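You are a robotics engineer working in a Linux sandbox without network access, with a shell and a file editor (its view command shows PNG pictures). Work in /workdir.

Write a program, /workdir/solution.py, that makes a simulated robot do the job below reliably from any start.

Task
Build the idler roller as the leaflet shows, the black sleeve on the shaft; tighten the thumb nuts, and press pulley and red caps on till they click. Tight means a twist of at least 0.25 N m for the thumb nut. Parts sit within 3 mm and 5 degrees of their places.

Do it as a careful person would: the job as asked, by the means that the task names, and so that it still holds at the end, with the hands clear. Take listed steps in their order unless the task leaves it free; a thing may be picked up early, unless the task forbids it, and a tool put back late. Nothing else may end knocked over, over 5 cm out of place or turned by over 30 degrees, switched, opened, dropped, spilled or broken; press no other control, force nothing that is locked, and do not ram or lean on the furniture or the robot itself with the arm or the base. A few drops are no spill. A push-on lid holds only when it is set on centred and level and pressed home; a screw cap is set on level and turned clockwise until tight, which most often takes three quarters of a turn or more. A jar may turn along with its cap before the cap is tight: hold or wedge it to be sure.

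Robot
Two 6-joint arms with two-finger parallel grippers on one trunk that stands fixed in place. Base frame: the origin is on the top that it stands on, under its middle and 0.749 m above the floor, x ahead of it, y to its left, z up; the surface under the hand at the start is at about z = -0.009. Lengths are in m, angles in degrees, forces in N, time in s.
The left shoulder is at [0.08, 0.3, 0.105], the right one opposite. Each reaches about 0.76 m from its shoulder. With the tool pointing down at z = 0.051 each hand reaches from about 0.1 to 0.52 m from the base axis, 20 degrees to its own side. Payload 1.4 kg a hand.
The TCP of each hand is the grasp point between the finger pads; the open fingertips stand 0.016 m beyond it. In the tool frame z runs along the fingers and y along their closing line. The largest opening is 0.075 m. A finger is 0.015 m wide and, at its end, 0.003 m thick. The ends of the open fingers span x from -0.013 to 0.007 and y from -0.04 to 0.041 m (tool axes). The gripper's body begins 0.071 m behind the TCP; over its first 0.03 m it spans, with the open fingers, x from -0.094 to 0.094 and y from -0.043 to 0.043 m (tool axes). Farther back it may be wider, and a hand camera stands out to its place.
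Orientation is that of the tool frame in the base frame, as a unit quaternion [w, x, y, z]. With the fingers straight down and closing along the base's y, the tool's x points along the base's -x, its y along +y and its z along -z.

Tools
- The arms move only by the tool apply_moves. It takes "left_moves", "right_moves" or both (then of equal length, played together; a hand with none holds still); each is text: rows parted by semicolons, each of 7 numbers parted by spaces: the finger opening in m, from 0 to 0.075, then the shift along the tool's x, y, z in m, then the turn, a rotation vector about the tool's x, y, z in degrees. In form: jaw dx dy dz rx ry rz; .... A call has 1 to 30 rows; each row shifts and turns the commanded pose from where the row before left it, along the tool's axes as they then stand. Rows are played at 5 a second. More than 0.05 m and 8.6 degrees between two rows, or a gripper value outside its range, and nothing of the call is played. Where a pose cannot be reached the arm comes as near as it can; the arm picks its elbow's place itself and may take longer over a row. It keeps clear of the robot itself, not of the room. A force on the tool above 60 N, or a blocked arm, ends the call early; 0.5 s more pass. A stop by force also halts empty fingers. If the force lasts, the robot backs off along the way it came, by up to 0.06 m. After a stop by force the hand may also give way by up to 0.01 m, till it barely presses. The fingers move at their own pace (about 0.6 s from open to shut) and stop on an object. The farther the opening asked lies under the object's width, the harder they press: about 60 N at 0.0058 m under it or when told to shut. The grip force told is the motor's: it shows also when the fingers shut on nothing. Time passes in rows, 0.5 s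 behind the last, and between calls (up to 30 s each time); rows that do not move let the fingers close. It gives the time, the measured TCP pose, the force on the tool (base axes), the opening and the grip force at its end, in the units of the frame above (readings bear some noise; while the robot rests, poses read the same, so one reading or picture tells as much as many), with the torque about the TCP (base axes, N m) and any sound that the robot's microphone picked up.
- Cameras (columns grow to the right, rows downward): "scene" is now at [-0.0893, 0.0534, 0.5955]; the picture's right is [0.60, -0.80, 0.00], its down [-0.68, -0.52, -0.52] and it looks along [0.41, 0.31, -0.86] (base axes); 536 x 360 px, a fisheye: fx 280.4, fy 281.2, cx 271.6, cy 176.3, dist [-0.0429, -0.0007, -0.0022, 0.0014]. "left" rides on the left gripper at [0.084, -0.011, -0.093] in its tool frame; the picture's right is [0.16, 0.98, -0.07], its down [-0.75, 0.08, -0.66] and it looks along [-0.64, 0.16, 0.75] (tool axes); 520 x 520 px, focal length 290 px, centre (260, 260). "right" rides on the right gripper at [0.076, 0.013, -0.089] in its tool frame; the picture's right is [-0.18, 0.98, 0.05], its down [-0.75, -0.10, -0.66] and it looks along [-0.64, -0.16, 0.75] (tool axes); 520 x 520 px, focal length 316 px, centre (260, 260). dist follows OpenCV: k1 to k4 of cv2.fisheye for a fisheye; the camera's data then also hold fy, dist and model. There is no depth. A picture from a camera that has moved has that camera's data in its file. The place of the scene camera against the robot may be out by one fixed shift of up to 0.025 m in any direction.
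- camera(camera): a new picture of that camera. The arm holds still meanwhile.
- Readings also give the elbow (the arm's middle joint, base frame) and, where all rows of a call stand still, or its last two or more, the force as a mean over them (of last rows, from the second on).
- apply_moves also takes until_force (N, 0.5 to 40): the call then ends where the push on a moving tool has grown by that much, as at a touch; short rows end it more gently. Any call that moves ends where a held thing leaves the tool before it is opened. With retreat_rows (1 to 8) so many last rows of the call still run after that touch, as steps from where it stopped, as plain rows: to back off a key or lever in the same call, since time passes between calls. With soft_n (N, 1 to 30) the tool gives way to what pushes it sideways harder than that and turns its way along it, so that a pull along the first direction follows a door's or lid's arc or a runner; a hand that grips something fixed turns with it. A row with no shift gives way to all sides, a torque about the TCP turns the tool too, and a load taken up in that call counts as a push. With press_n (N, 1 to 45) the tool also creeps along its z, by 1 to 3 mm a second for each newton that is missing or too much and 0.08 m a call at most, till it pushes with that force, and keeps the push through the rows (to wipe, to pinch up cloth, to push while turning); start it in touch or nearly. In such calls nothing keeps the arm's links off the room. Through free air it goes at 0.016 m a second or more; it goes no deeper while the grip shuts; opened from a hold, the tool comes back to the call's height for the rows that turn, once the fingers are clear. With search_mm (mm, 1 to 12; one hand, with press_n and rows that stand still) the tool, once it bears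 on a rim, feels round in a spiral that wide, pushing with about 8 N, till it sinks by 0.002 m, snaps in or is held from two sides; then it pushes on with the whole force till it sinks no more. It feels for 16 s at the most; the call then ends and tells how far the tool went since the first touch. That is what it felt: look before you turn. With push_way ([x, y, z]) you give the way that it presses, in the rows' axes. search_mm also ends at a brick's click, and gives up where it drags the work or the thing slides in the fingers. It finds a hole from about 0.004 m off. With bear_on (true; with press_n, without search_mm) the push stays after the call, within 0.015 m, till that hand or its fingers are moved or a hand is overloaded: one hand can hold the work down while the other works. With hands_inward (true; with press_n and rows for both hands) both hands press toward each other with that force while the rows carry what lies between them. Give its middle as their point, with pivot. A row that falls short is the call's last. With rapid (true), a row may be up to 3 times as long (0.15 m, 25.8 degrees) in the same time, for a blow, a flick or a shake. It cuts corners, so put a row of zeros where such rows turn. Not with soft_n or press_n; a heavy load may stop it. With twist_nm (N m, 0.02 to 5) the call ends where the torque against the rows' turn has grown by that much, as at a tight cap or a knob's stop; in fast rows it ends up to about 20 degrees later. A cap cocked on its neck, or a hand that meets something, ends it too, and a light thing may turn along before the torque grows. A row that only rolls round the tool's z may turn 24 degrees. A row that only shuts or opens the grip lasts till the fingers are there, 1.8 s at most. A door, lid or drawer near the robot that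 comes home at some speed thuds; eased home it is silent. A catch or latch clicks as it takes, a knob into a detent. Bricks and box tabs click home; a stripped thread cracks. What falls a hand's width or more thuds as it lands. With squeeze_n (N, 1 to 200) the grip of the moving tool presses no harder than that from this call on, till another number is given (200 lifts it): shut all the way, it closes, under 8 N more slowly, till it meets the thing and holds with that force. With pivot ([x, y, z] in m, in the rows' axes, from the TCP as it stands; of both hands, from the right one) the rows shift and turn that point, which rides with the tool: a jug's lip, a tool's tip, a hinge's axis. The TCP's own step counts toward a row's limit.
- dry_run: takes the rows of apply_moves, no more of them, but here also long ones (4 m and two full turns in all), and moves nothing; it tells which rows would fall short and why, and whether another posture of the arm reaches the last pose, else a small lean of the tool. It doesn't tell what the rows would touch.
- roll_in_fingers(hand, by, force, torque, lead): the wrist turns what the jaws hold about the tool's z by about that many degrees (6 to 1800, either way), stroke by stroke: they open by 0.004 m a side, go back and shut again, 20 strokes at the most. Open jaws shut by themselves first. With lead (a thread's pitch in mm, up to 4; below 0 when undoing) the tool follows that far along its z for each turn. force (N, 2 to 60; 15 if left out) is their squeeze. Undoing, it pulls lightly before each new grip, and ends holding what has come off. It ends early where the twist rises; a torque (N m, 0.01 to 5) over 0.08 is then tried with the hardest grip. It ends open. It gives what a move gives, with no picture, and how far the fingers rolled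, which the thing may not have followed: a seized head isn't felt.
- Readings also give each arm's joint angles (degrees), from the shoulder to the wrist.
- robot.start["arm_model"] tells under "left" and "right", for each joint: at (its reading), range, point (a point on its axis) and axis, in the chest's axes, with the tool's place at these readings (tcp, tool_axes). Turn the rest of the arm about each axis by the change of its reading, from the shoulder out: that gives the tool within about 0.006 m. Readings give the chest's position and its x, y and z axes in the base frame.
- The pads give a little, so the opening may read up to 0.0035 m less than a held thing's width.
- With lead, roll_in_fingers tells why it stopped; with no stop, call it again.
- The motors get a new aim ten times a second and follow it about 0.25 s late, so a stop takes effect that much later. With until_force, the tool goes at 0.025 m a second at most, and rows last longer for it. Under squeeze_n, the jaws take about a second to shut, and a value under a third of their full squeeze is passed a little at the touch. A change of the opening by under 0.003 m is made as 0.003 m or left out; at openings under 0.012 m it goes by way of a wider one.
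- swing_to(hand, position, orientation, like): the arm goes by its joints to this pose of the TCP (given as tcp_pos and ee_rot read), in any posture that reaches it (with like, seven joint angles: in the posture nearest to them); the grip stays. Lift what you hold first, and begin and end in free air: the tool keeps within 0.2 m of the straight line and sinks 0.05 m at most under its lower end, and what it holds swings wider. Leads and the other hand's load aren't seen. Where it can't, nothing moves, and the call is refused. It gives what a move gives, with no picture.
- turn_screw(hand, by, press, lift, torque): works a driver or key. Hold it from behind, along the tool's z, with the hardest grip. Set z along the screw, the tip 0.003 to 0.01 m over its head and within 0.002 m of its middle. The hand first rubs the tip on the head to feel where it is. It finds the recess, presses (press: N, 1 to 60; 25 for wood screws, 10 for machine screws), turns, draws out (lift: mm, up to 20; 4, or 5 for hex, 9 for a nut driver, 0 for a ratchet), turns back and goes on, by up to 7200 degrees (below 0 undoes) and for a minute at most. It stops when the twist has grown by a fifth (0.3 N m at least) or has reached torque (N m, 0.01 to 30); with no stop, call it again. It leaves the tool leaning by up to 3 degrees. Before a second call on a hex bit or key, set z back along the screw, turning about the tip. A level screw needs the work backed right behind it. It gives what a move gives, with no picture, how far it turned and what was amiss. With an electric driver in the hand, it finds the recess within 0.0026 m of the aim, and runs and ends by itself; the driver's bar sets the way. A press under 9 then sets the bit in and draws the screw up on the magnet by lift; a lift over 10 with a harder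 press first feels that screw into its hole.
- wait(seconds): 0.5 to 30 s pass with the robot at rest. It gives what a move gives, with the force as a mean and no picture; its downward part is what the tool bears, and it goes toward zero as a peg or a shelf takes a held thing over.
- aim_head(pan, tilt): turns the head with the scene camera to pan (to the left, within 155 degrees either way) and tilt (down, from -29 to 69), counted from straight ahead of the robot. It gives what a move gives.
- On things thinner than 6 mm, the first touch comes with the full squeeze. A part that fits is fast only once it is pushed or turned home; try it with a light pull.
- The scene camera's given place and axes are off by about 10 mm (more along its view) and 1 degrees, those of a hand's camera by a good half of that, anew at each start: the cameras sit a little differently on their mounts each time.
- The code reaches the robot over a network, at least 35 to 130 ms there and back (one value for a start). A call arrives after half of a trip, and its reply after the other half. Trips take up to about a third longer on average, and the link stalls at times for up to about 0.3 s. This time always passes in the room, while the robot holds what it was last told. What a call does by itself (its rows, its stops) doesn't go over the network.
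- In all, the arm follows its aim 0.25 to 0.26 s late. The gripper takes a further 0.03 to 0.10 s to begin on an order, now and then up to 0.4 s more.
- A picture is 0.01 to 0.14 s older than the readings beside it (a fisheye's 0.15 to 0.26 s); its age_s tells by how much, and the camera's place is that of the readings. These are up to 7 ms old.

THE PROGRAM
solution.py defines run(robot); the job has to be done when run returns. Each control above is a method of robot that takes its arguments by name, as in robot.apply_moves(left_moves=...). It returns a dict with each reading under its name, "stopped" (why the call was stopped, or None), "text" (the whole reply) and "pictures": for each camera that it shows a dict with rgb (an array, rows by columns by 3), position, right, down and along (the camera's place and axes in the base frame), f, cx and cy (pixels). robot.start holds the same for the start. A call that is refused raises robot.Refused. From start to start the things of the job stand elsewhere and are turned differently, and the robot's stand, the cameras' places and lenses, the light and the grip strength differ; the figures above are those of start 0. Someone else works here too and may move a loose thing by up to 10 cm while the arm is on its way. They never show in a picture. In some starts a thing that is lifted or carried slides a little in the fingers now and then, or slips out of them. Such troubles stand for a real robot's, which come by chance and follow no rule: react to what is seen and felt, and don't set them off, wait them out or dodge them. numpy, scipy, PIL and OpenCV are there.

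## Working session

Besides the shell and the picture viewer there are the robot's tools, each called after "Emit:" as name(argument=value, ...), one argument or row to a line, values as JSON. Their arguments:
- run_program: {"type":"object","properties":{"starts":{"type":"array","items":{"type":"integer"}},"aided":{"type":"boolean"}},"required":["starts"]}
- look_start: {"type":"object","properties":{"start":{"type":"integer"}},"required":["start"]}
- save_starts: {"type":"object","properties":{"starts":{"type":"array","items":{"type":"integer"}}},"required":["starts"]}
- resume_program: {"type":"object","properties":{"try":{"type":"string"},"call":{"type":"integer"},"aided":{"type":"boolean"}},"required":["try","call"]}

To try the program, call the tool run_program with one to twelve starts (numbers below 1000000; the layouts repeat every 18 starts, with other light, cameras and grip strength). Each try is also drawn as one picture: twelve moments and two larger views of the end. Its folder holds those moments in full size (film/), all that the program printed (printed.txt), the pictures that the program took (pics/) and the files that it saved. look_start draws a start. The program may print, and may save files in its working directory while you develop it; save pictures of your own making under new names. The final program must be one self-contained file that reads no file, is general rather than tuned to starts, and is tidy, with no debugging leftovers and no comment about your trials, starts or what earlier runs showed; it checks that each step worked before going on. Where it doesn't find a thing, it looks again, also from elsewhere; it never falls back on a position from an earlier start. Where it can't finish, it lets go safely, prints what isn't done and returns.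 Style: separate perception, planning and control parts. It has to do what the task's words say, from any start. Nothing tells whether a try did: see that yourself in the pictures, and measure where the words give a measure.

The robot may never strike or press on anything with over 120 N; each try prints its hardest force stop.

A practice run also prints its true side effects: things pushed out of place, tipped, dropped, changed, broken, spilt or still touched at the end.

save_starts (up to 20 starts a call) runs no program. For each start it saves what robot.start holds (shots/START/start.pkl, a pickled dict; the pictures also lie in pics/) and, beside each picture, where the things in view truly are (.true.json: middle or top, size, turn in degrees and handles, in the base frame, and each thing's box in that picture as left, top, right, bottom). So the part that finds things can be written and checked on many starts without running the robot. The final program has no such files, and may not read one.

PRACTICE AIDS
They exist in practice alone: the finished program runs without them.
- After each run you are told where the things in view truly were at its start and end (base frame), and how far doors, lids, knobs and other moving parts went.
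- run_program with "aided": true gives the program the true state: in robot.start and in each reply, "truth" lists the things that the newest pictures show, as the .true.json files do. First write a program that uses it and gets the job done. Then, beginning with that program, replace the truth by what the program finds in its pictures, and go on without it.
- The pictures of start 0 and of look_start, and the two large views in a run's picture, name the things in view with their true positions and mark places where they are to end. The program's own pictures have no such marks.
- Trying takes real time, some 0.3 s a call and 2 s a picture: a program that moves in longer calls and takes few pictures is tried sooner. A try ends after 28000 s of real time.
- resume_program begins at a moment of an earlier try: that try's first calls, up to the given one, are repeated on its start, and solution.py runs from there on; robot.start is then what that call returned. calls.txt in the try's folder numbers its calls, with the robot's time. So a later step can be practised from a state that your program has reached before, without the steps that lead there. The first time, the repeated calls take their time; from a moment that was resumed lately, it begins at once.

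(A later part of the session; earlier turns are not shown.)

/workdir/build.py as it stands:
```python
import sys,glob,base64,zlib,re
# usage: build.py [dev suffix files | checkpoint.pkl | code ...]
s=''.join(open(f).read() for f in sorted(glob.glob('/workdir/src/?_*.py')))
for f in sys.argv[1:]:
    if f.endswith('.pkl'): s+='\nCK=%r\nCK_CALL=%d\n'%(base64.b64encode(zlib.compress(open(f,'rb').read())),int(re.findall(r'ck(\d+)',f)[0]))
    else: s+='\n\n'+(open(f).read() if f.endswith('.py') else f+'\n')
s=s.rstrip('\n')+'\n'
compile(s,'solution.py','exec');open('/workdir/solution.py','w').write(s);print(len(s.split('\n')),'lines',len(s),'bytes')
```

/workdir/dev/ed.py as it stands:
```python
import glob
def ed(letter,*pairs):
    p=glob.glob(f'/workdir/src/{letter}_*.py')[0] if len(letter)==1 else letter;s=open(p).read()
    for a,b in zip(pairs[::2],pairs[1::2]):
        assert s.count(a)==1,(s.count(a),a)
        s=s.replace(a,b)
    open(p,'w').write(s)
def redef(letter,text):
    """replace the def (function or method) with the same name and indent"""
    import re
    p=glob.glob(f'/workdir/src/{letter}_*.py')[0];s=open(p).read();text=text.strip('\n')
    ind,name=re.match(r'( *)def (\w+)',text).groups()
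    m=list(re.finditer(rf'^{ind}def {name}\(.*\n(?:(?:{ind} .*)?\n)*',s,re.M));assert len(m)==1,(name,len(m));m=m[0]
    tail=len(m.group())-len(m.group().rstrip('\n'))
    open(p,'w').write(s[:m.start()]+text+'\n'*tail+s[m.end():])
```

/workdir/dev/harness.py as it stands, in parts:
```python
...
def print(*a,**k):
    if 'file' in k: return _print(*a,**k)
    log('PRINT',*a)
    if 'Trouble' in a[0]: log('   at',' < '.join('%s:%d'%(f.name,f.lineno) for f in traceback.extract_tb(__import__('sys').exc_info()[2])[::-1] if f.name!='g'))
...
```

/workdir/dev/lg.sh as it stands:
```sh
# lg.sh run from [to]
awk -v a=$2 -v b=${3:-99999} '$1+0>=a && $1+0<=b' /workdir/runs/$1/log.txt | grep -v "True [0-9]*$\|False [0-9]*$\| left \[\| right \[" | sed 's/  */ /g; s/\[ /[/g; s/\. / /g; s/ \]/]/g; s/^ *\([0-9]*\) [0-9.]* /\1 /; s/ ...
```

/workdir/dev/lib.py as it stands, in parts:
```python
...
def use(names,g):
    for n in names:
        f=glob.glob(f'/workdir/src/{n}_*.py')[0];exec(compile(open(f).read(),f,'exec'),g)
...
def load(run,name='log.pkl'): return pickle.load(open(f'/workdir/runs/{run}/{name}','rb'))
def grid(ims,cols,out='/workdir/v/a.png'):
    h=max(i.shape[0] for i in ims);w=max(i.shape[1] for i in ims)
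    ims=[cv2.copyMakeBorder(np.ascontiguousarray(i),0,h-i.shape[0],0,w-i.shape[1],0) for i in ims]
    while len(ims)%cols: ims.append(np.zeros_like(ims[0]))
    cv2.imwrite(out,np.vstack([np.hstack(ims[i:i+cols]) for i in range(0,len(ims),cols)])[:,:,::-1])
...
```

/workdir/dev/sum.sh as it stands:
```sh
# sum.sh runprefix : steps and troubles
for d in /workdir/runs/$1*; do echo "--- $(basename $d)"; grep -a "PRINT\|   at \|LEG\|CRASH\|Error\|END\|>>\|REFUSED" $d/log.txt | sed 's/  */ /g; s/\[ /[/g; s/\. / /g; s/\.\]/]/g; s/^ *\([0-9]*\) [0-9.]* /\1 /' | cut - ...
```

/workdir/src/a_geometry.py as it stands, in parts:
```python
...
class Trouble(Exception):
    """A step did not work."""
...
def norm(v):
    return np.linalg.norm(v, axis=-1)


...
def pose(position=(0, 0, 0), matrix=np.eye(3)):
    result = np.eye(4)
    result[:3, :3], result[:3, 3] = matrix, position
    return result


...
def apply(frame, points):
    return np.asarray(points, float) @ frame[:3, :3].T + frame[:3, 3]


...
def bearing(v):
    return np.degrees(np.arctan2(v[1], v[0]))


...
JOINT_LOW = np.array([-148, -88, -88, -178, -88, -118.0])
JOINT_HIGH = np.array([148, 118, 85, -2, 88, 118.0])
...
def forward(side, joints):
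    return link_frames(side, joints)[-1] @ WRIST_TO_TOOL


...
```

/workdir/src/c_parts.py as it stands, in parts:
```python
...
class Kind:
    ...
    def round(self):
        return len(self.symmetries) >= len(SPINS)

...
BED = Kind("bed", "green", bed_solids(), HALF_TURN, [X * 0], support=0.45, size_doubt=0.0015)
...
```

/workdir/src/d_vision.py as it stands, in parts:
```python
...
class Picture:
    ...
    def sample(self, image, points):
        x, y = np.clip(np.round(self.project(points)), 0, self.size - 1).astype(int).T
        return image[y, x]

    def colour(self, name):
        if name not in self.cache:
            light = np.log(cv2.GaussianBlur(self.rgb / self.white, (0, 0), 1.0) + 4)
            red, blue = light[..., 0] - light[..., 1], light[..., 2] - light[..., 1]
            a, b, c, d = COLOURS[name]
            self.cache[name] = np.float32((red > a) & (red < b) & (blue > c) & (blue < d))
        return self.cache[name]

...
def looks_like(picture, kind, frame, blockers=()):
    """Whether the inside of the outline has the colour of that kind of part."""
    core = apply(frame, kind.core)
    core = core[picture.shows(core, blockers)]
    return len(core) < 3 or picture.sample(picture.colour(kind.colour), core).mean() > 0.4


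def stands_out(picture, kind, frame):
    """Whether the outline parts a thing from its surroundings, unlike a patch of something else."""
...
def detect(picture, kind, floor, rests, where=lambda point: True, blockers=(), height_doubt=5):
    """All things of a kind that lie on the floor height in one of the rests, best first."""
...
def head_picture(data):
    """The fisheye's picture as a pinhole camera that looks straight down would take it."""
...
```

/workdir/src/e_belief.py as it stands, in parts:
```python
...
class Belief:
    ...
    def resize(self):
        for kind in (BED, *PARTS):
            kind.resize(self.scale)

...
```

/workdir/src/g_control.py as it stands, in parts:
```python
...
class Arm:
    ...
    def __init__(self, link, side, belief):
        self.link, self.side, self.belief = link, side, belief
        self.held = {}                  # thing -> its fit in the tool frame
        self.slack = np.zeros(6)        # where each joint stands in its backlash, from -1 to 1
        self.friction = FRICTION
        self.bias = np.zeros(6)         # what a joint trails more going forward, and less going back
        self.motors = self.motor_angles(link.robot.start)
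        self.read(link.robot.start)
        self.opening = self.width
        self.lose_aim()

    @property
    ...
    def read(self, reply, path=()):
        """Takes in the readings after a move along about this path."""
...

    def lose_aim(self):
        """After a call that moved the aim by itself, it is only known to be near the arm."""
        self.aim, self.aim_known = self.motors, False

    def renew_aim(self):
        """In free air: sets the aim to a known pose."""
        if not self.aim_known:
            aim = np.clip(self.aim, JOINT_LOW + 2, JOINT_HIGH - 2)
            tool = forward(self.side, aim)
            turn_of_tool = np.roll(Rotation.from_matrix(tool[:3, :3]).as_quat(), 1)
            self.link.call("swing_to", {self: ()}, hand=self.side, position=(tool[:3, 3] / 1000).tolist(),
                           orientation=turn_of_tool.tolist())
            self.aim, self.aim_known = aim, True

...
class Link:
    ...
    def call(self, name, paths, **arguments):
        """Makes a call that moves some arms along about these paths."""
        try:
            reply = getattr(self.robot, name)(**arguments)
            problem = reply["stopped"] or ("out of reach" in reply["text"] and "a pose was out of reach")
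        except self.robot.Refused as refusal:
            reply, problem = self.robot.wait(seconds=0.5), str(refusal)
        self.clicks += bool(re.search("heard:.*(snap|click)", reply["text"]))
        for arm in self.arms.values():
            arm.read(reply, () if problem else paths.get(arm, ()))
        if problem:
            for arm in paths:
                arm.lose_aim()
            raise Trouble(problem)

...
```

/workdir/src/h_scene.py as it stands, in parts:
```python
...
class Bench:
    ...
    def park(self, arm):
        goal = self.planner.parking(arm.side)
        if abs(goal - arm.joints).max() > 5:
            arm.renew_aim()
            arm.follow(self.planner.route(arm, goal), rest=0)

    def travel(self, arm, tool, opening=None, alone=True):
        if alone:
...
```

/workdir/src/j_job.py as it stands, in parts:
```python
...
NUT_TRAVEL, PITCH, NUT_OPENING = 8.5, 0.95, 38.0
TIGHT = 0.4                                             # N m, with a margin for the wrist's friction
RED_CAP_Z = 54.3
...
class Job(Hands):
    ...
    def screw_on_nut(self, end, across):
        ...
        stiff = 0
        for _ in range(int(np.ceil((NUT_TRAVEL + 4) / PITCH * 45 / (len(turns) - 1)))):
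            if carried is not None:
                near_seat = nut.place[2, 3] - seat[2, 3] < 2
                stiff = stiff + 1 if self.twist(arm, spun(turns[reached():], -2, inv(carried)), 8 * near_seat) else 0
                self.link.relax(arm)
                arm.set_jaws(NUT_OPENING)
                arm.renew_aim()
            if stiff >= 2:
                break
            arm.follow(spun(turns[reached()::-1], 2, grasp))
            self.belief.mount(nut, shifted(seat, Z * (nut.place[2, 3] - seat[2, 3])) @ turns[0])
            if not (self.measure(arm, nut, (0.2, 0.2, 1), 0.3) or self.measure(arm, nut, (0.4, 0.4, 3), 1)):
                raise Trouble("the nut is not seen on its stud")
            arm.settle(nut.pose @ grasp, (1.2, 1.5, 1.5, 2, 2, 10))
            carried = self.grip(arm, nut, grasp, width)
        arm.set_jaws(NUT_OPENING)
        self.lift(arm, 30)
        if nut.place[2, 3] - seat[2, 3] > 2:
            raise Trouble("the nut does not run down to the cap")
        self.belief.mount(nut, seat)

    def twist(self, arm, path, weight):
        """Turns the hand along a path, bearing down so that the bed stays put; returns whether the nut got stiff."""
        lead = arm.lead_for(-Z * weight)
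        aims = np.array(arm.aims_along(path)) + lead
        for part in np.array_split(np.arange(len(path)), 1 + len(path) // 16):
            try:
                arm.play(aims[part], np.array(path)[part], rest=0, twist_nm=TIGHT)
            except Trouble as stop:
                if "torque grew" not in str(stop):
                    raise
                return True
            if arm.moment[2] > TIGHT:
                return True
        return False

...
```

Emit:
resume_program(
  try="046_start11",
  call=1097,
  aided=true,
)

```text
start 11: the program ran to its end; ended at 1962 s after 43 calls; force stops 0; side effects: the hand isn't clear of idler nut3; picture: runs/047_start11/film.png
truly, at the start (base frame, m): bearing bed middle [0.368, -0.191, 0.022], turned 105.0 degrees; bearing shell middle [0.245, 0.204, 0.004], turned 93.0 degrees; bearing shell middle [0.248, 0.148, 0.004], turned 93.0 degrees; bearing shell middle [0.23, 0.098, 0.004], turned 165.0 degrees; bearing shell middle [0.27, 0.039, 0.004], turned -131.0 degrees; idler shaft middle [0.4, 0.13, 0.011], turned 3.0 degrees; roller sleeve middle [0.331, 0.173, 0.016], turned 3.0 degrees; bearing cap middle [0.398, -0.428, 0.009], turned -141.0 degrees; bearing cap middle [0.357, -0.486, 0.009], turned -72.0 degrees; belt pulley middle [0.336, 0.068, 0.016], turned 3.0 degrees; nipple cap middle [0.352, -0.543, 0.003], turned 15.0 degrees; thumb nut middle [0.292, -0.431, 0.006], turned -119.0 degrees; thumb nut middle [0.274, -0.467, 0.006], turned 35.0 degrees; nipple cap middle [0.39, -0.573, 0.003], turned -32.0 degrees; thumb nut middle [0.286, -0.508, 0.006], turned 105.0 degrees; thumb nut middle [0.288, -0.554, 0.006], turned -41.0 degrees
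truly, at the end (base frame, m): bearing bed middle [0.367, -0.191, 0.022], turned 104.0 degrees; bearing shell middle [0.381, -0.244, 0.02], turned -76.0 degrees; bearing shell middle [0.354, -0.139, 0.034], turned -76.0 degrees; bearing shell middle [0.381, -0.243, 0.034], turned 104.0 degrees; idler shaft middle [0.368, -0.196, 0.027], turned -166.0 degrees; roller sleeve middle [0.367, -0.192, 0.026], turned -166.0 degrees; bearing cap middle [0.354, -0.139, 0.039], turned -76.0 degrees; bearing cap middle [0.381, -0.243, 0.039], turned -76.0 degrees; belt pulley middle [0.387, -0.267, 0.027], turned 14.0 degrees; nipple cap middle [0.381, -0.243, 0.051], turned 74.0 degrees; thumb nut middle [0.406, -0.237, 0.048], turned -71.0 degrees; thumb nut middle [0.38, -0.132, 0.048], turned 118.0 degrees; nipple cap middle [0.355, -0.139, 0.052], turned 28.0 degrees; thumb nut middle [0.354, -0.25, 0.048], turned 158.0 degrees; thumb nut middle [0.328, -0.145, 0.048], turned 38.0 degrees; idler roller leaflet middle [0.592, -0.296, 0.126], turned -88.0 degrees
```

```bash
cd /workdir && sh dev/lg.sh 047_start11 1097 1177 | grep "nudge\|settle" | cut -c1-170 | head -30
```

```text
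1102 nudge [-0.47 -0.98 0 1.12 0 -0.22] got [-0.18 -0.54 0.01 1.34 0.06 -0.09] lead [-0.9 -3.2 2.2 -0.6 0.6 -1.1] [-1.1 -3.1 2.2 0.8 0.5 -1.2]
1103 nudge [0 -0.46 0 -0.24 -0.83 -0.26] got [0 0 0.02 -0.19 -0.79 -0.21] lead [-1.1 -3.1 2.2 0.8 0.5 -1.2] [-1.1 -3.1 2.2 -1 -0.8 -1.2]
1103 settle True 2 [-0.8 -0.1 -3.2 -0.5 -0.9 0.3]
1106 nudge [-0.35 0 0 1.29 -0.39 0] got [-0.08 0.01 -0 1.27 -0.41 -0.02] lead [-0.9 -2.3 2.1 -0.6 0.4 -1.2] [-1.1 -2.3 2.1 0.9 -0.8 -1.2]
1107 nudge [0 0 0 0 -0.65 0] got [0 0 0.03 0.65 -0.8 -0.01] lead [-1.1 -2.3 2.1 0.9 -0.8 -1.2] [-1.1 -2.3 2.1 0.3 -0.7 -1.2]
1108 nudge [0 0 0 -0.67 0.16 0] got [0 0 -0.01 -0.73 0.33 0] lead [-1.1 -2.3 2.1 0.3 -0.7 -1.2] [-1.1 -2.3 2.1 -0.9 0.7 -1.2]
1108 settle True 3 [0.3 -0.6 -0.5 -0.5 -0.5 0.2]
1117 nudge [0 -0.9 0 -1.99 -0.75 1.82] got [-0.07 -1.5 0.53 -3.28 -1.27 3.21] lead [-1.3 1.5 -0.6 -0.9 -0.7 -1.6] [-1.2 -0.6 -1.2 0.3 -0.3 -0.3]
1118 nudge [0 0.18 0 0.67 1.02 0] got [-0.14 0.05 0.09 -0.03 0.69 0.1] lead [-1.2 -0.6 -1.2 0.3 -0.3 -0.3] [-1.1 1.4 -1.3 1.8 1.2 -0.4]
1119 nudge [0 0 0 0.67 0 -2.77] got [-0.01 0 0.04 0.04 0.21 -2.11] lead [-1.1 1.4 -1.3 1.8 1.2 -0.4] [-1.1 1.4 -1.3 2.2 1 -1.8]
1120 nudge [0 0 0 0.59 0 0.48] got [-0.02 0 -0.03 0.07 0.07 1.83] lead [-1.1 1.4 -1.3 2.2 1 -1.8] [-1.1 1.5 -1.3 2.3 0.9 -0.4]
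1121 nudge [0 0 0 0.54 0 -1.35] got [0 0 0.01 0.51 0.02 -1.03] lead [-1.1 1.5 -1.3 2.3 0.9 -0.4] [-1.1 1.4 -1.3 2 0.9 -1.6]
1122 nudge [0 1.4 -1.68 1.7 0 0] got [0 0.57 0.01 0.82 0 -0.07] lead [-1.1 1.4 -1.3 2 0.9 -1.6] [-1.1 2.2 -3 2.7 0.9 -1.5]
1122 settle False 6 [4 1 2.3 0.4 0.6 -3]
1124 nudge [0 -0.44 0 -0.66 0 0] got [-0.04 -0.56 -0.32 -1.3 0 -0.09] lead [-1.1 2.2 -3 2.7 0.9 -1.5] [-1 -0.9 -2.6 0 0.9 -1.4]
1125 nudge [0 0.35 0 0.93 0 -0.25] got [0 0.08 0.1 0.39 0.08 -0.01] lead [-1 -0.9 -2.6 0 0.9 -1.4] [-1.1 1.7 -2.8 2 0.8 -1.7]
1126 nudge [0 0.21 0 0.44 0 0.14] got [0 0 0.01 0.11 0.01 1.28] lead [-1.1 1.7 -2.8 2 0.8 -1.7] [-1.1 1.9 -2.8 2.2 0.8 -0.4]
1127 nudge [0 0.21 0 0.31 0 -1.25] got [-0.04 0.06 0 0.22 0.1 -0.98] lead [-1.1 1.9 -2.8 2.2 0.8 -0.4] [-1 1.9 -2.8 2.1 0.7 -1.7]
1128 nudge [-0.28 0.16 0 0.11 0.36 -0.77] got [-0.03 0.25 -0.14 0.12 0.54 -0.71] lead [-1 1.9 -2.8 2.1 0.7 -1.7] [-1.1 1.7 -2.6 1.9 0.8 -1.7]
1129 nudge [0 0 0 0 0 3.13] got [0 0 0 0.05 0 3.79] lead [-1.1 1.7 -2.6 1.9 0.8 -1.7] [-1.1 1.7 -2.6 1.9 0.8 -0.1]
1129 settle False 6 [-0.1 0.8 0 -0.4 1.5 -6.2]
1131 nudge [0 0 0 0 -0.33 -2.74] got [-0.02 0 0 0 -0.24 -2.69] lead [-1.1 1.7 -2.6 1.9 0.8 -0.1] [-1.1 1.7 -2.6 1.9 -0.8 -1.7]
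1132 nudge [0 0 0 0 0 0.52] got [0 0.04 0 0 -0.28 1.28] lead [-1.1 1.7 -2.6 1.9 -0.8 -1.7] [-1.1 1.6 -2.6 1.9 -0.5 -0.3]
1133 nudge [0 0 0 0 0 -2.23] got [0 0.03 -0.07 0 -0.02 -1.88] lead [-1.1 1.6 -2.6 1.9 -0.5 -0.3] [-1.1 1.6 -2.6 1.9 -0.5 -2]
1133 settle True 3 [-0.3 0.1 0.2 -0 1.5 -2.9]
```

```bash
cd /workdir && cat > /tmp/e.py <<'E'
exec(open('dev/ed.py').read())
ed('g','''        self.opening = self.width
        self.lose_aim()
''','''        self.aim, self.opening = self.motors, self.width
''','''    def lose_aim(self):
        """After a call that moved the aim by itself, it is only known to be near the arm."""
        self.aim, self.aim_known = self.motors, False

''','','arm.lose_aim()','arm.aim = arm.motors')
redef('g','''
    def renew_aim(self):
        """In free air: tells the robot the aim outright, as stops and long rows of steps leave it a little off."""
        self.aim = np.clip(self.aim, JOINT_LOW + 2, JOINT_HIGH - 2)
        tool = forward(self.side, self.aim)
        self.link.call("swing_to", {self: ()}, hand=self.side, position=(tool[:3, 3] / 1000).tolist(),
                       orientation=np.roll(Rotation.from_matrix(tool[:3, :3]).as_quat(), 1).tolist())
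''')
ed('j','''                arm.renew_aim()
            if stiff >= 2:
                break
''','''            if stiff >= 2:
                break
            if stiff:
                arm.renew_aim()
''','''            raise Trouble("the nut does not run down to the cap")
''','''            raise Trouble("the nut does not run down to the cap")
        if stiff < 2:
            raise Trouble("the nut does not get tight")
''','TIGHT = 0.4 ','TIGHT = 0.35','twist_nm=TIGHT','twist_nm=TIGHT + 0.1')
E
python /tmp/e.py; python build.py dev/harness.py "ATTEMPTS=3;QUIT=1"
```

```text
2700 lines 136126 bytes
```

Emit:
run_program(
  starts=[1,8,16,2],
  aided=true,
)

```text
start 1: the program ran to its end; ended at 547 s after 396 calls; force stops 0; side effects: none; picture: runs/048_start1/film.png
truly, at the start (base frame, m): bearing bed middle [0.316, 0.326, 0.021], turned 106.0 degrees; bearing shell middle [0.116, 0.632, 0.002], turned 108.0 degrees; bearing shell middle [0.134, 0.576, 0.002], turned 108.0 degrees; bearing shell middle [0.134, 0.529, 0.002], turned -150.0 degrees; bearing shell middle [0.181, 0.473, 0.002], turned -113.0 degrees; idler shaft middle [0.292, 0.597, 0.01], turned 18.0 degrees; roller sleeve middle [0.21, 0.623, 0.015], turned 18.0 degrees; bearing cap middle [0.345, 0.04, 0.007], turned -100.0 degrees; bearing cap middle [0.377, -0.06, 0.007], turned 120.0 degrees; belt pulley middle [0.243, 0.517, 0.015], turned 18.0 degrees; thumb nut middle [0.261, 0.014, 0.005], turned 112.0 degrees; thumb nut middle [0.284, -0.032, 0.005], turned -132.0 degrees; thumb nut middle [0.292, -0.098, 0.005], turned -164.0 degrees; thumb nut middle [0.296, -0.142, 0.005], turned -115.0 degrees; idler roller leaflet middle [0.558, 0.267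, 0.123], turned -81.0 degrees; idler cap tray middle [0.33, -0.065, -0.002], turned -76.0 degrees
truly, at the end (base frame, m): bearing bed middle [0.314, 0.348, 0.021], turned 98.0 degrees; idler shaft middle [0.314, 0.359, 0.03], turned -157.0 degrees; roller sleeve middle [0.318, 0.336, 0.032], turned -13.0 degrees; bearing cap middle [0.345, 0.04, 0.007], turned -100.0 degrees; bearing cap middle [0.377, -0.06, 0.007], turned 120.0 degrees; belt pulley middle [0.28, 0.528, 0.015], turned -159.0 degrees; nipple cap middle [0.376, -0.14, 0.001], turned 142.0 degrees; thumb nut middle [0.261, 0.014, 0.005], turned 112.0 degrees; thumb nut middle [0.284, -0.032, 0.005], turned -132.0 degrees; thumb nut middle [0.292, -0.098, 0.005], turned -164.0 degrees; thumb nut middle [0.296, -0.142, 0.005], turned -115.0 degrees; idler shaft tray middle [0.211, 0.571, 0.003], turned -72.0 degrees; idler roller leaflet middle [0.558, 0.267, 0.123], turned -81.0 degrees

start 8: the program ran to its end; ended at 2489 s after 1485 calls; force stops 0; side effects: none; picture: runs/048_start8/film.png
truly, at the start (base frame, m): bearing bed middle [0.3, 0.084, 0.025], turned -90.0 degrees; bearing shell middle [0.231, 0.367, 0.007], turned -153.0 degrees; bearing shell middle [0.259, 0.305, 0.007], turned -6.0 degrees; idler shaft middle [0.393, 0.401, 0.015], turned 5.0 degrees; roller sleeve middle [0.322, 0.443, 0.019], turned -175.0 degrees; bearing cap middle [0.39, -0.19, 0.012], turned 44.0 degrees; bearing cap middle [0.377, -0.274, 0.012], turned -126.0 degrees; belt pulley middle [0.329, 0.336, 0.019], turned 5.0 degrees; nipple cap middle [0.352, -0.316, 0.006], turned -104.0 degrees; thumb nut middle [0.328, -0.148, 0.01], turned 164.0 degrees; thumb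 nut middle [0.296, -0.209, 0.01], turned 166.0 degrees; nipple cap middle [0.378, -0.336, 0.006], turned 92.0 degrees; thumb nut middle [0.281, -0.265, 0.01], turned -167.0 degrees; thumb nut middle [0.264, -0.339, 0.01], turned -18.0 degrees; idler cap tray middle [0.338, -0.268, 0.003], turned -106.0 degrees; idler shaft tray middle [0.311, 0.393, 0.008], turned -85.0 degrees
truly, at the end (base frame, m): bearing bed middle [0.299, 0.08, 0.025], turned -90.0 degrees; bearing shell middle [0.299, 0.025, 0.023], turned 90.0 degrees; bearing shell middle [0.299, 0.135, 0.038], turned -90.0 degrees; bearing shell middle [0.299, 0.024, 0.038], turned 90.0 degrees; idler shaft middle [0.299, 0.075, 0.03], turned 180.0 degrees; roller sleeve middle [0.299, 0.08, 0.03], turned 0.0 degrees; bearing cap middle [0.299, 0.134, 0.043], turned -90.0 degrees; bearing cap middle [0.299, 0.024, 0.043], turned -90.0 degrees; belt pulley middle [0.299, 0.0, 0.03], turned 0.0 degrees; thumb nut middle [0.272, 0.025, 0.053], turned -98.0 degrees; thumb nut middle [0.327, 0.025, 0.053], turned -2.0 degrees; nipple cap middle [0.299, 0.134, 0.055], turned 108.0 degrees; thumb nut middle [0.327, 0.135, 0.053], turned 4.0 degrees; thumb nut middle [0.272, 0.135, 0.053], turned -173.0 degrees; idler shaft tray middle [0.312, 0.393, 0.008], turned -85.0 degrees; idler cap tray middle [0.338, -0.268, 0.003], turned -106.0 degrees

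start 16: the program ran to its end; ended at 614 s after 428 calls; force stops 0; side effects: none; picture: runs/048_start16/film.png
truly, at the start (base frame, m): bearing bed middle [0.384, 0.113, 0.026], turned -148.0 degrees; bearing shell middle [0.596, 0.433, 0.007], turned 47.0 degrees; bearing shell middle [0.556, 0.391, 0.007], turned 47.0 degrees; bearing shell middle [0.519, 0.324, 0.007], turned 110.0 degrees; bearing shell middle [0.465, 0.307, 0.007], turned -31.0 degrees; idler shaft middle [0.651, 0.265, 0.015], turned -43.0 degrees; roller sleeve middle [0.633, 0.347, 0.02], turned -43.0 degrees; bearing cap middle [0.248, -0.085, 0.012], turned 68.0 degrees; bearing cap middle [0.22, -0.14, 0.012], turned -128.0 degrees; belt pulley middle [0.558, 0.269, 0.02], turned -43.0 degrees; thumb nut middle [0.193, -0.029, 0.01], turned 19.0 degrees; thumb nut middle [0.169, -0.056, 0.01], turned 64.0 degrees; thumb nut middle [0.124, -0.105, 0.01], turned -65.0 degrees; thumb nut middle [0.079, -0.165, 0.01], turned -35.0 degrees; idler shaft tray middle [0.589, 0.321, 0.008], turned -133.0 degrees; idler cap tray middle [0.185, -0.119, 0.003], turned -129.0 degrees
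truly, at the end (base frame, m): bearing bed middle [0.384, 0.113, 0.026], turned -148.0 degrees; bearing shell middle [0.431, 0.143, 0.023], turned 32.0 degrees; bearing shell middle [0.339, 0.08, 0.024], turned 32.0 degrees; bearing shell middle [0.52, 0.325, 0.007], turned 110.0 degrees; bearing shell middle [0.465, 0.308, 0.007], turned -31.0 degrees; idler shaft middle [0.393, 0.118, 0.03], turned -58.0 degrees; roller sleeve middle [0.217, 0.095, 0.007], turned 1.0 degrees; bearing cap middle [0.248, -0.085, 0.012], turned 68.0 degrees; bearing cap middle [0.22, -0.14, 0.012], turned -128.0 degrees; belt pulley middle [0.559, 0.27, 0.019], turned -43.0 degrees; thumb nut middle [0.193, -0.029, 0.01], turned 19.0 degrees; thumb nut middle [0.169, -0.056, 0.01], turned 64.0 degrees; thumb nut middle [0.124, -0.105, 0.01], turned -65.0 degrees; thumb nut middle [0.079, -0.165, 0.01], turned -35.0 degrees; idler cap tray middle [0.185, -0.119, 0.003], turned -129.0 degrees

start 2: the program ran to its end; ended at 81 s after 82 calls; force stops 0; side effects: none; picture: runs/048_start2/film.png
truly, at the start (base frame, m): bearing bed middle [0.36, -0.157, 0.023], turned -102.0 degrees; bearing shell middle [0.218, 0.204, 0.006], turned 109.0 degrees; bearing shell middle [0.236, 0.153, 0.006], turned 109.0 degrees; bearing shell middle [0.263, 0.09, 0.006], turned -156.0 degrees; bearing shell middle [0.288, 0.047, 0.006], turned -51.0 degrees; idler shaft middle [0.382, 0.177, 0.013], turned 19.0 degrees; roller sleeve middle [0.305, 0.199, 0.018], turned 19.0 degrees; bearing cap middle [0.472, -0.395, 0.011], turned -72.0 degrees; bearing cap middle [0.478, -0.44, 0.011], turned -64.0 degrees; belt pulley middle [0.338, 0.102, 0.017], turned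 19.0 degrees; nipple cap middle [0.442, -0.561, 0.005], turned -150.0 degrees; thumb nut middle [0.345, -0.417, 0.008], turned -102.0 degrees; thumb nut middle [0.357, -0.479, 0.008], turned -137.0 degrees; nipple cap middle [0.51, -0.54, 0.005], turned -162.0 degrees; thumb nut middle [0.361, -0.514, 0.008], turned 96.0 degrees; thumb nut middle [0.385, -0.555, 0.008], turned 85.0 degrees
truly, at the end (base frame, m): bearing bed middle [0.36, -0.157, 0.023], turned -102.0 degrees; bearing shell middle [0.218, 0.204, 0.006], turned 109.0 degrees; bearing shell middle [0.236, 0.153, 0.006], turned 109.0 degrees; bearing shell middle [0.263, 0.09, 0.006], turned -156.0 degrees; bearing shell middle [0.288, 0.047, 0.006], turned -51.0 degrees; idler shaft middle [0.382, 0.177, 0.013], turned 19.0 degrees; roller sleeve middle [0.305, 0.199, 0.018], turned 19.0 degrees; bearing cap middle [0.472, -0.395, 0.011], turned -72.0 degrees; bearing cap middle [0.478, -0.44, 0.011], turned -64.0 degrees; belt pulley middle [0.338, 0.102, 0.017], turned 19.0 degrees; nipple cap middle [0.442, -0.561, 0.005], turned -150.0 degrees; thumb nut middle [0.345, -0.417, 0.008], turned -102.0 degrees; thumb nut middle [0.357, -0.479, 0.008], turned -137.0 degrees; nipple cap middle [0.51, -0.54, 0.005], turned -162.0 degrees; thumb nut middle [0.361, -0.514, 0.008], turned 96.0 degrees; thumb nut middle [0.385, -0.555, 0.008], turned 85.0 degrees
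```

```bash
cd /workdir; sh dev/sum.sh 048 | grep -v LEG
```

```text
--- 048_start1
338 PRINT Trouble with the sleeve: the sleeve does not sit at its place.
338 at confirm:2065 < leave:2311 < slide_on_sleeve:2418 < persist:2282
367 PRINT Trouble with the sleeve: the right arm has no room where it should go.
367 at route:1503 < travel:1817 < picture_of:1824 < survey:1928 < fetch:2127 < thread:2356 < slide_on_sleeve:2397 < persist:2282
396 PRINT Trouble with the sleeve: the right arm has no room where it should go.
396 at route:1503 < travel:1817 < picture_of:1824 < survey:1928 < fetch:2127 < thread:2356 < slide_on_sleeve:2397 < persist:2282
396 END cpu 44.24
--- 048_start16
169 PRINT Trouble with the right lower shell: the shell does not go into its seat.
169 at lay_lower_shell:2318 < persist:2282
236 PRINT Trouble with the right lower shell: the shell does not go into its seat.
236 at lay_lower_shell:2318 < persist:2282
412 PRINT Trouble with the sleeve: no free way for the right arm.
412 at route:1528 < travel:1817 < take:2081 < fetch:2138 < thread:2356 < slide_on_sleeve:2397 < persist:2282
420 PRINT Trouble with the sleeve: no free way for the right arm.
420 at route:1528 < travel:1817 < take:2081 < fetch:2138 < thread:2356 < slide_on_sleeve:2397 < persist:2282
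428 PRINT Trouble with the sleeve: no free way for the right arm.
428 at route:1528 < travel:1817 < take:2081 < fetch:2138 < thread:2356 < slide_on_sleeve:2397 < persist:2282
428 END cpu 55.53
--- 048_start2
26 PRINT Trouble with finding the bed and the parts: the bed is not to be seen.
26 at find_bed:1861 < prepare:1833 < persist:2282
54 PRINT Trouble with finding the bed and the parts: the bed is not to be seen.
54 at find_bed:1861 < prepare:1833 < persist:2282
82 PRINT Trouble with finding the bed and the parts: the bed is not to be seen.
82 at find_bed:1861 < prepare:1833 < persist:2282
82 END cpu 11.55
--- 048_start8
382 >> apply_moves {} heard: snap
495 PRINT Trouble with the right upper shell: the shell does not come to lie as needed.
495 at fetch:2142 < lay_upper_shell:2451 < persist:2282
824 >> apply_moves {'twist_nm': 0.44999999999999996} stopped in row 7 (left hand): the torque grew by the amount asked; the commanded pose is now the measured one
976 >> apply_moves {'twist_nm': 0.44999999999999996} stopped in row 9 (left hand): the torque grew by the amount asked; the commanded pose is now the measured one
984 >> apply_moves {'twist_nm': 0.44999999999999996} stopped in row 8 (left hand): the torque grew by the amount asked; the commanded pose is now the measured one
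1297 >> apply_moves {'twist_nm': 0.44999999999999996} stopped in row 7 (left hand): the torque grew by the amount asked; the commanded pose is now the measured one
1362 PRINT Trouble with pressing the right red cap home: the red cap did not click.
1362 at press_red_cap:2564 < persist:2282
1397 PRINT Trouble with pressing the right red cap home: the red cap did not click.
1397 at press_red_cap:2564 < persist:2282
1410 >> apply_moves {} heard: snap
1479 >> apply_moves {} heard: snap
1485 PRINT The idler roller is built.
1485 END cpu 95.93
```

```bash
cd /workdir && ls -l --time-style=full-iso runs/048_start8/ck* | awk '{print $7,$9}' | cut -c1-8,34- | tr '\n' ' '; ls runs/048_start2/pics | head -14 | tr '\n' ' '; sed -n '/^class Picture/,/^def match_edges/p' src/d_vision.py | sed -n '1,75p'; sed -n '/^def head_picture/,/^$/p' src/d_vision.py; grep -n "COLOURS" -A8 src/d_vision.py | head -14
```

```text
04:19:528/ck0083.pkl 04:20:498/ck0112.pkl 04:21:388/ck0138.pkl 04:22:548/ck0175.pkl 04:26:548/ck0267.pkl 04:30:298/ck0345.pkl 04:33:348/ck0385.pkl 04:37:238/ck0534.pkl 04:39:288/ck0608.pkl 04:41:218/ck0655.pkl 04:43:058/ck0695.pkl 04:54:268/ck0838.pkl 05:04:348/ck0988.pkl 05:17:558/ck1152.pkl 05:29:278/ck1301.pkl 05:30:278/ck1333.pkl 05:35:498/ck1412.pkl 05:37:238/ck1457.pkl 05:39:098/ck1481.pkl 000_left.json 000_left.png 000_right.json 000_right.png 000_scene.json 000_scene.png 003_left.json 003_left.png 005_left.json 005_left.png 008_left.json 008_left.png 012_right.json 012_right.png class Picture:
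    """A pinhole picture, its camera's pose, and the (shape, pose) pairs that block its view."""

    def __init__(self, rgb, focal, centre, camera, white=(1, 1, 1), blockers=()):
        self.rgb, self.focal, self.centre = rgb, focal, np.array(centre) - 0.5
        self.camera, self.white, self.blockers = camera, np.float32(white), list(blockers)
        self.size = np.array(rgb.shape[1::-1])
        channels = cv2.cvtColor(rgb, cv2.COLOR_RGB2YCrCb) * np.float32([1, 1.5, 1.5])
        self.features = cv2.GaussianBlur(channels, (0, 0), 0.6)
        self.cache = {}

    @property
    def eye(self):
        return self.camera[:3, 3]

    def project(self, points):
        local = (points - self.eye) @ self.camera[:3, :3]
        return local[..., :2] / np.maximum(local[..., 2:], 1e-3) * self.focal + self.centre

    def on_level(self, pixels, height):
        """Where the pixels' rays meet a level plane; far away for rays that miss it."""
        flat = (np.asarray(pixels, float) - self.centre) / self.focal
        rays = flat @ self.camera[:3, :2].T + self.camera[:3, 2]
        return self.eye + rays * (height - self.eye[2]) / np.minimum(rays[..., 2:], -1e-3)

    def frames(self, points, margin=4):
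        pixels = self.project(points)
        return np.all((pixels > margin) & (pixels < self.size - 1 - margin), -1)

    def shows(self, points, blockers=()):
        shown = self.frames(points)
        for shape, frame in [*self.blockers, *blockers]:
            local = inv(frame)
            shown[shown] = ~shape.hides(apply(local, self.eye), apply(local, points[shown]), -0.8)
        return shown

    def sample(self, image, points):
        x, y = np.clip(np.round(self.project(points)), 0, self.size - 1).astype(int).T
        return image[y, x]

    def colour(self, name):
        if name not in self.cache:
            light = np.log(cv2.GaussianBlur(self.rgb / self.white, (0, 0), 1.0) + 4)
            red, blue = light[..., 0] - light[..., 1], light[..., 2] - light[..., 1]
            a, b, c, d = COLOURS[name]
            self.cache[name] = np.float32((red > a) & (red < b) & (blue > c) & (blue < d))
        return self.cache[name]

    def directions(self, shrink):
        """Edge directions as vectors of the doubled angle, in the shrunk picture."""
        if shrink not in self.cache:
            small = cv2.GaussianBlur(shrunk(self.features, shrink), (0, 0), 0.8)
            gx, gy = (cv2.Sobel(small, cv2.CV_32F, k, 1 - k) / 8 for k in (1, 0))
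            xx, yy, xy = (gx * gx).sum(2), (gy * gy).sum(2), (gx * gy).sum(2)
            around = cv2.GaussianBlur(xx + yy, (0, 0), 2.0)
            self.cache[shrink] = np.dstack([xx - yy, 2 * xy]) / (xx + yy + 5 + 0.2 * around)[..., None]
        return self.cache[shrink]

    def agreement(self, pixels, normals, shrink):
        """For each row of pixels, how well the edges there run across the normals."""
        grid = np.float32((pixels + 0.5) / shrink - 0.5)
        seen = cv2.remap(self.directions(shrink), grid, None, cv2.INTER_LINEAR)
        return np.sum(seen * doubled(normals), 2).mean(1)

    def edges_across(self, pixels, normals, reach):
        """Offsets and strengths of the edges found along each normal."""
        steps = np.arange(-reach - 1.5, reach + 1.6, 0.5)
        profile = 0
        for aside in (-1.5, 0, 1.5):
            starts = pixels + aside * normals[:, ::-1] * [-1, 1]
            grid = np.float32(starts[:, None] + steps[:, None] * normals[:, None])
            profile = profile + cv2.remap(self.features, grid, None, cv2.INTER_CUBIC,
                                          borderMode=cv2.BORDER_REPLICATE) / 3
        slope = norm(profile[:, 2:] - profile[:, :-2])
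        a, b, c = slope[:, :-2], slope[:, 1:-1], slope[:, 2:]
def head_picture(data):
    """The fisheye's picture as a pinhole camera that looks straight down would take it."""
    fisheye = camera_frame(data)
    camera = pose(fisheye[:3, 3], np.array([-Y, -X, -Z]).T)
    focal, centre, size = 260.0, (560.5, 700.5), (1120, 700)
    pixels = np.dstack(np.meshgrid(np.arange(size[0]), np.arange(size[1]))) + 0.5
    rays = np.dstack([(pixels - centre) / focal, np.ones(size[::-1])]) @ camera[:3, :3].T @ fisheye[:3, :3]
    theta = np.arctan2(norm(rays[..., :2]), rays[..., 2])
    radius = theta * np.polyval([*data["dist"][::-1], 1], theta**2)
    source = unit(rays[..., :2]) * radius[..., None] * [data["f"], data["fy"]] + [data["cx"], data["cy"]]
    rgb = cv2.remap(data["rgb"], np.float32(source - 0.5), None, cv2.INTER_CUBIC)
    picture = Picture(rgb, focal, centre, camera)
    bench = np.array([(x, y, 0.0) for x in range(60, 420, 10) for y in range(-450, 451, 10)])
    colours = picture.sample(cv2.blur(rgb, (3, 3)), bench) + 1.0
    colours = colours[colours[:, 1] > np.median(colours[:, 1])]
    # The bench may be greenish itself, so a little more green than it has must count.
    picture.white = np.float32(np.median(colours / colours[:, 1:2], 0) * [1.1, 1, 1.02])
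    return picture

6:COLOURS = {
7-    "green": (-9, -0.18, -0.6, 0.04),
8-    "blue": (-9, -0.12, 0.18, 9),
9-    "red": (0.5, 9, -0.7, 0.4),
10-    "bronze": (0.15, 0.8, -9, -0.22),
11-    "yellow": (0.05, 0.55, -9, -0.35),
12-    "grey": (-0.2, 0.17, -0.17, 0.2),
13-}
14-
--
65:            a, b, c, d = COLOURS[name]
66-            self.cache[name] = np.float32((red > a) & (red < b) & (blue > c) & (blue < d))
67-        return self.cache[name]
68-
```

```bash
cd /workdir && cat > /tmp/t.py <<'E'
exec(open('/workdir/dev/lib.py').read());use('abcd',globals())
import json
BED.resize(.975)
_r=refine
def refine(*a,**k):
    f=_r(*a,**k);print('   ',f.pose[:3,3].round(),round(bearing(f.pose[:,0])),round(f.support,2),round(f.shown,2),stands_out(a[0],BED,f.pose),looks_like(a[0],BED,f.pose));return f
ims=[]
for f in sorted(glob.glob('runs/048_start2/pics/*scene.png'))[1:4]:
    d=json.load(open(f[:-3]+'json'));d['rgb']=cv2.imread(f)[:,:,::-1].copy();P=head_picture(d);print(f,P.white)
    detect(P,BED,-5,BED.rests,lambda p:norm(p[:2])<620,height_doubt=.3)
    if not ims: ims=[P.rgb[400:700,360:760],np.dstack([np.uint8(P.colour('green')[400:700,360:760]*255)]*3)]
grid(ims,2)
E
python /tmp/t.py
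```

```text
runs/048_start2/pics/021_scene.png [1.   1.   1.01]
    [ 340. -158.   -7.] 80 0.35 1.0 True True
    [ 340. -160.   -7.] 79 0.37 1.0 True True
runs/048_start2/pics/023_scene.png [0.99 1.   1.01]
    [ 339. -154.   -7.] 78 0.39 1.0 True True
    [ 339. -154.   -7.] 78 0.39 1.0 True True
runs/048_start2/pics/025_scene.png [0.99 1.   1.01]
    [ 338. -155.   -7.] 79 0.4 1.0 True True
    [ 338. -155.   -7.] 79 0.4 1.0 True True
    [ 338. -155.   -7.] 79 0.4 1.0 True True
```

View /workdir/v/a.png

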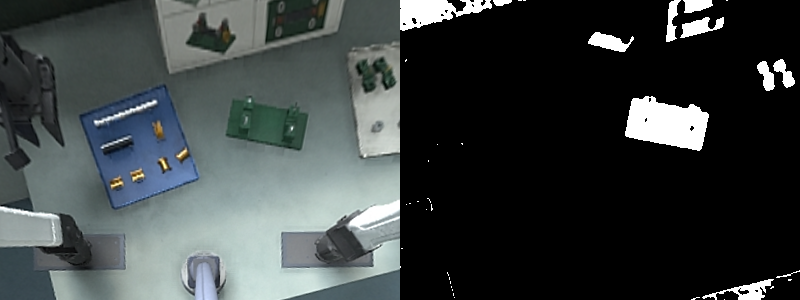

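```bash
cd /workdir; cat > /tmp/t.py <<'E'
exec(open('/workdir/dev/lib.py').read());use('abcd',globals())
import json
BED.resize(.975);BED.support=.15
fs=[sorted(glob.glob(r+'/pics/*scene.png'))[1] for r in glob.glob('runs/048*')+glob.glob('runs/040_start11')]+sorted(glob.glob('shots/*/pics/*scene.png'))
for f in fs:
    d=json.load(open(f[:-3]+'json'));d['rgb']=cv2.imread(f)[:,:,::-1].copy();P=head_picture(d)
    r=detect(P,BED,-5,BED.rests,lambda p:norm(p[:2])<620,height_doubt=.3)
    print(f.split('/')[1],[(int(x.pose[0,3]),int(x.pose[1,3]),float(round(x.support,2)),round(float(P.sample(P.colour('green'),apply(x.pose,BED.core)).mean()),2)) for x in r],end='; ')
E
python /tmp/t.py
```

```text
048_start8 [(323, 65, 0.59, 0.98), (572, -56, 0.36, 0.47)]; 048_start2 [(339, -160, 0.37, 0.88)]; 048_start16 [(408, 128, 0.64, 0.98)]; 048_start1 [(315, 315, 0.49, 0.93)]; 040_start11 [(371, -197, 0.63, 1.0)]; 0 [(369, 174, 0.56, 0.95)]; 1 [(322, 312, 0.47, 0.95)]; 10 [(305, 164, 0.46, 0.85)]; 11 [(368, -196, 0.64, 1.0)]; 12 [(235, -243, 0.59, 0.98), (281, 682, 0.27, 0.93)]; 13 [(285, 66, 0.43, 0.88)]; 14 [(318, -174, 0.58, 0.98)]; 15 [(318, 131, 0.48, 1.0)]; 16 [(411, 136, 0.63, 0.98)]; 17 [(358, 156, 0.53, 0.95)]; 18 [(362, 197, 0.59, 0.95)]; 19 [(297, 342, 0.61, 0.93), (318, -395, 0.28, 0.8)]; 2 [(333, -158, 0.39, 0.9)]; 22 [(309, 90, 0.56, 1.0)]; 23 [(311, 128, 0.52, 0.93)]; 28 [(299, 190, 0.6, 0.98)]; 3 [(290, 104, 0.45, 0.9)]; 30 [(227, -222, 0.4, 0.88)]; 36 [(375, 173, 0.6, 0.95)]; 37 [(330, 316, 0.5, 1.0), (312, -435, 0.27, 0.93)]; 4 [(301, 91, 0.47, 1.0)]; 40 [(332, 69, 0.52, 1.0), (546, -13, 0.39, 0.73)]; 41 [(334, 109, 0.55, 0.98)]; 5 [(311, 129, 0.48, 0.95)]; 6 [(357, 10, 0.38, 0.95)]; 7 [(304, 106, 0.52, 0.75)]; 8 [(326, 64, 0.65, 0.98)]; 9 [(362, 152, 0.54, 0.98)];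 
```

```bash
cd /workdir && sh dev/sum.sh 048_start16 | grep LEG; sh dev/lg.sh 048_start16 150 169 | grep -v "bed s0" | cut -c1-100;  sh dev/lg.sh 048_start16 215 227 | grep  "TRUTH\|ramp" | cut -c1-100
```

```text
118 LEG shell [553 382 9] left [5] None
185 LEG shell [555 379 9] left [5] None
252 LEG shell [556 377 10] left [5] None
283 LEG shell [592 424 10] left [17] [210 120 13]
306 LEG shell [209 121 5] left [11] None
345 LEG shaft [659 249 14] left [12] None
383 LEG sleeve [629 338 22] left [3] [210 90 10]
409 LEG sleeve [210 89 10] right [3] None
417 LEG sleeve [210 89 10] right [3] None
425 LEG sleeve [210 89 10] right [3] None
154 settle False 6 [-0.5 -0.5 0.5 0.1 -0.4 -1]
155 shell s0.54 v0.61 [-0 -0 0 -0 -0 -0.1] m0
155 shell s0.54 v0.61 [-0 -0.1 0 -0.1 -0.1 -0.3] m0
156 settle True 1 [-0.3 -0.6 0.3 0.5 0.4 -1]
157 shell s0.56 v0.61 [-0 -0 0 -0 0 -0.1] m0
157 shell s0.52 v0.62 [-0.8 1.4 0.2 -0 0.1 -0.4] m0
157 TRUTH shell [55.4 1.9 35] 31.0 32 belief [55.7 1.3 38.8]
159 ramp ('l', [55.3, 7.7, 23.8]) [-4 0 6.] [1 -0 1.]
160 ramp ('l', [55.8, 7.8, 23.9]) [0 2 7.] [1 -1 1.]
161 ramp ('l', [55.7, 7.8, 23.8]) [-4 1 6.] [1 0 1.]
162 ramp ('l', [56.0, 7.9, 23.9]) [0 1 6.] [1 -0 1.]
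163 ramp ('l', [55.8, 7.9, 23.9]) [-4 2 6.] [1 0 1.]
164 ramp ('l', [56.5, 8.1, 23.9]) [1 2 6.] [1 0 1.]
165 ramp ('l', [55.4, 7.7, 23.8]) [-5 0 6.] [0 -0 2.]
166 ramp ('l', [56.7, 8.1, 23.9]) [1 3 7.] [1 -0 2.]
167 ramp ('l', [55.2, 7.7, 23.8]) [-6 1 6.] [1 -0 2.]
168 ramp ('l', [57.3, 8.3, 23.9]) [-1 4 9.] [2 -0 2.]
169 ramp ('l', [54.8, 7.4, 23.7]) [-7 -0 7.] [1 0 1.]
169 lower False [-0.7 3.4 4.2 -0.6 -0.9 0.8]
169 PRINT Trouble with the right lower shell: the shell does not go into its seat.
169 at lay_lower_shell:2318 < persist:2282
224 TRUTH shell [55.4 1.9 38] 34.0 44 belief [54.9 1.7 40.3]
226 ramp ('l', [55.0, 5.8, 24.3]) [-2 2 6.] [1 0 2.]
227 ramp ('l', [55.1, 5.9, 24.3]) [0 2 6.] [0 -1 1.]
```

```bash
cd /workdir && sh dev/lg.sh 048_start16 119 147 | grep -v "bed s0" | cut -c1-100; python - <<'E'
import pickle,numpy as np
for r in pickle.load(open('/workdir/runs/048_start16/pics.pkl','rb')):
    if 118<r['call']<282 and 'tool' in r:
        t=[t for t in r['truth'] if t['name']=='bearing shell']
        if t: t=min(t,key=lambda t:np.linalg.norm(np.array(t['centre'])*1000-r['tool'][:3,3]));print(r['call'],t['tilt'],end='; ')
E
python dev/show.py 048_start16 5 270 122:shell:2.5 132:shell:2.5 140:shell:2.5 145:shell:2.5 157:shell:2.5
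```

```text
121 shell s0.74 v1.00 [0.4 -1 -0.9 0.1 0.4 0.2] m1
121 other way 0.47 
122 shell s0.74 v1.00 [0.4 -0.2 -0.5 0.2 0.2 -0] m0
124 shell s0.48 v1.00 [1.5 0.1 0.3 -0.3 -1 0.7] m6
125 settle True 1 [-0.5 0.9 -2.1 -0 -0.3 0]
127 shell NOT SEEN s0.40 v1.00 [1 -0.2 1.7 0.3 0 0.1] m8
128 shell s0.60 v1.00 [2.6 -5.1 -0.9 -0.3 -0.8 -4.3] m4
132 settle False 4 [-0.2 -1.4 1.1 1.2 0.4 -0.3]
136 settle True 4 [-0.6 -0.5 0 0.9 -0.3 -0.2]
138 grip 29.4 29.82 [-1.1 0 0.2 0 0 0]
140 shell s0.44 v0.74 [0.3 -0.6 0.6 -1.1 -0.6 1.1] m2
140 shell s0.47 v0.78 [4.3 -5.1 -3.3 -2.4 -1 -0.4] m6
143 shell s0.46 v0.71 [-0.1 0.1 -0 -1 -0.6 0.4] m5
143 shell s0.52 v0.74 [-0.5 1 3.5 2.3 1.7 1.1] m3
145 shell s0.46 v0.63 [-0.2 0.2 0 -0.1 0.1 -0.1] m0
145 shell s0.54 v0.64 [-0.6 0.7 -1 7.7 3.9 -0.6] m2
147 settle True 2 [-0.5 0.2 0.2 0 -0.3 -1.3]
121 15; 122 15; 124 6; 127 6; 128 6; 140 8; 143 20; 145 25; 148 32; 155 32; 157 32; 175 18; 182 15; 185 180; 188 15; 189 15; 191 15; 195 15; 198 15; 201 27; 203 35; 210 35; 217 35; 224 44; 242 32; 249 15; 252 180; 255 15; 256 15; 258 15; 261 15; 265 14; 268 19; 270 19; 275 6; 278 6; 
```

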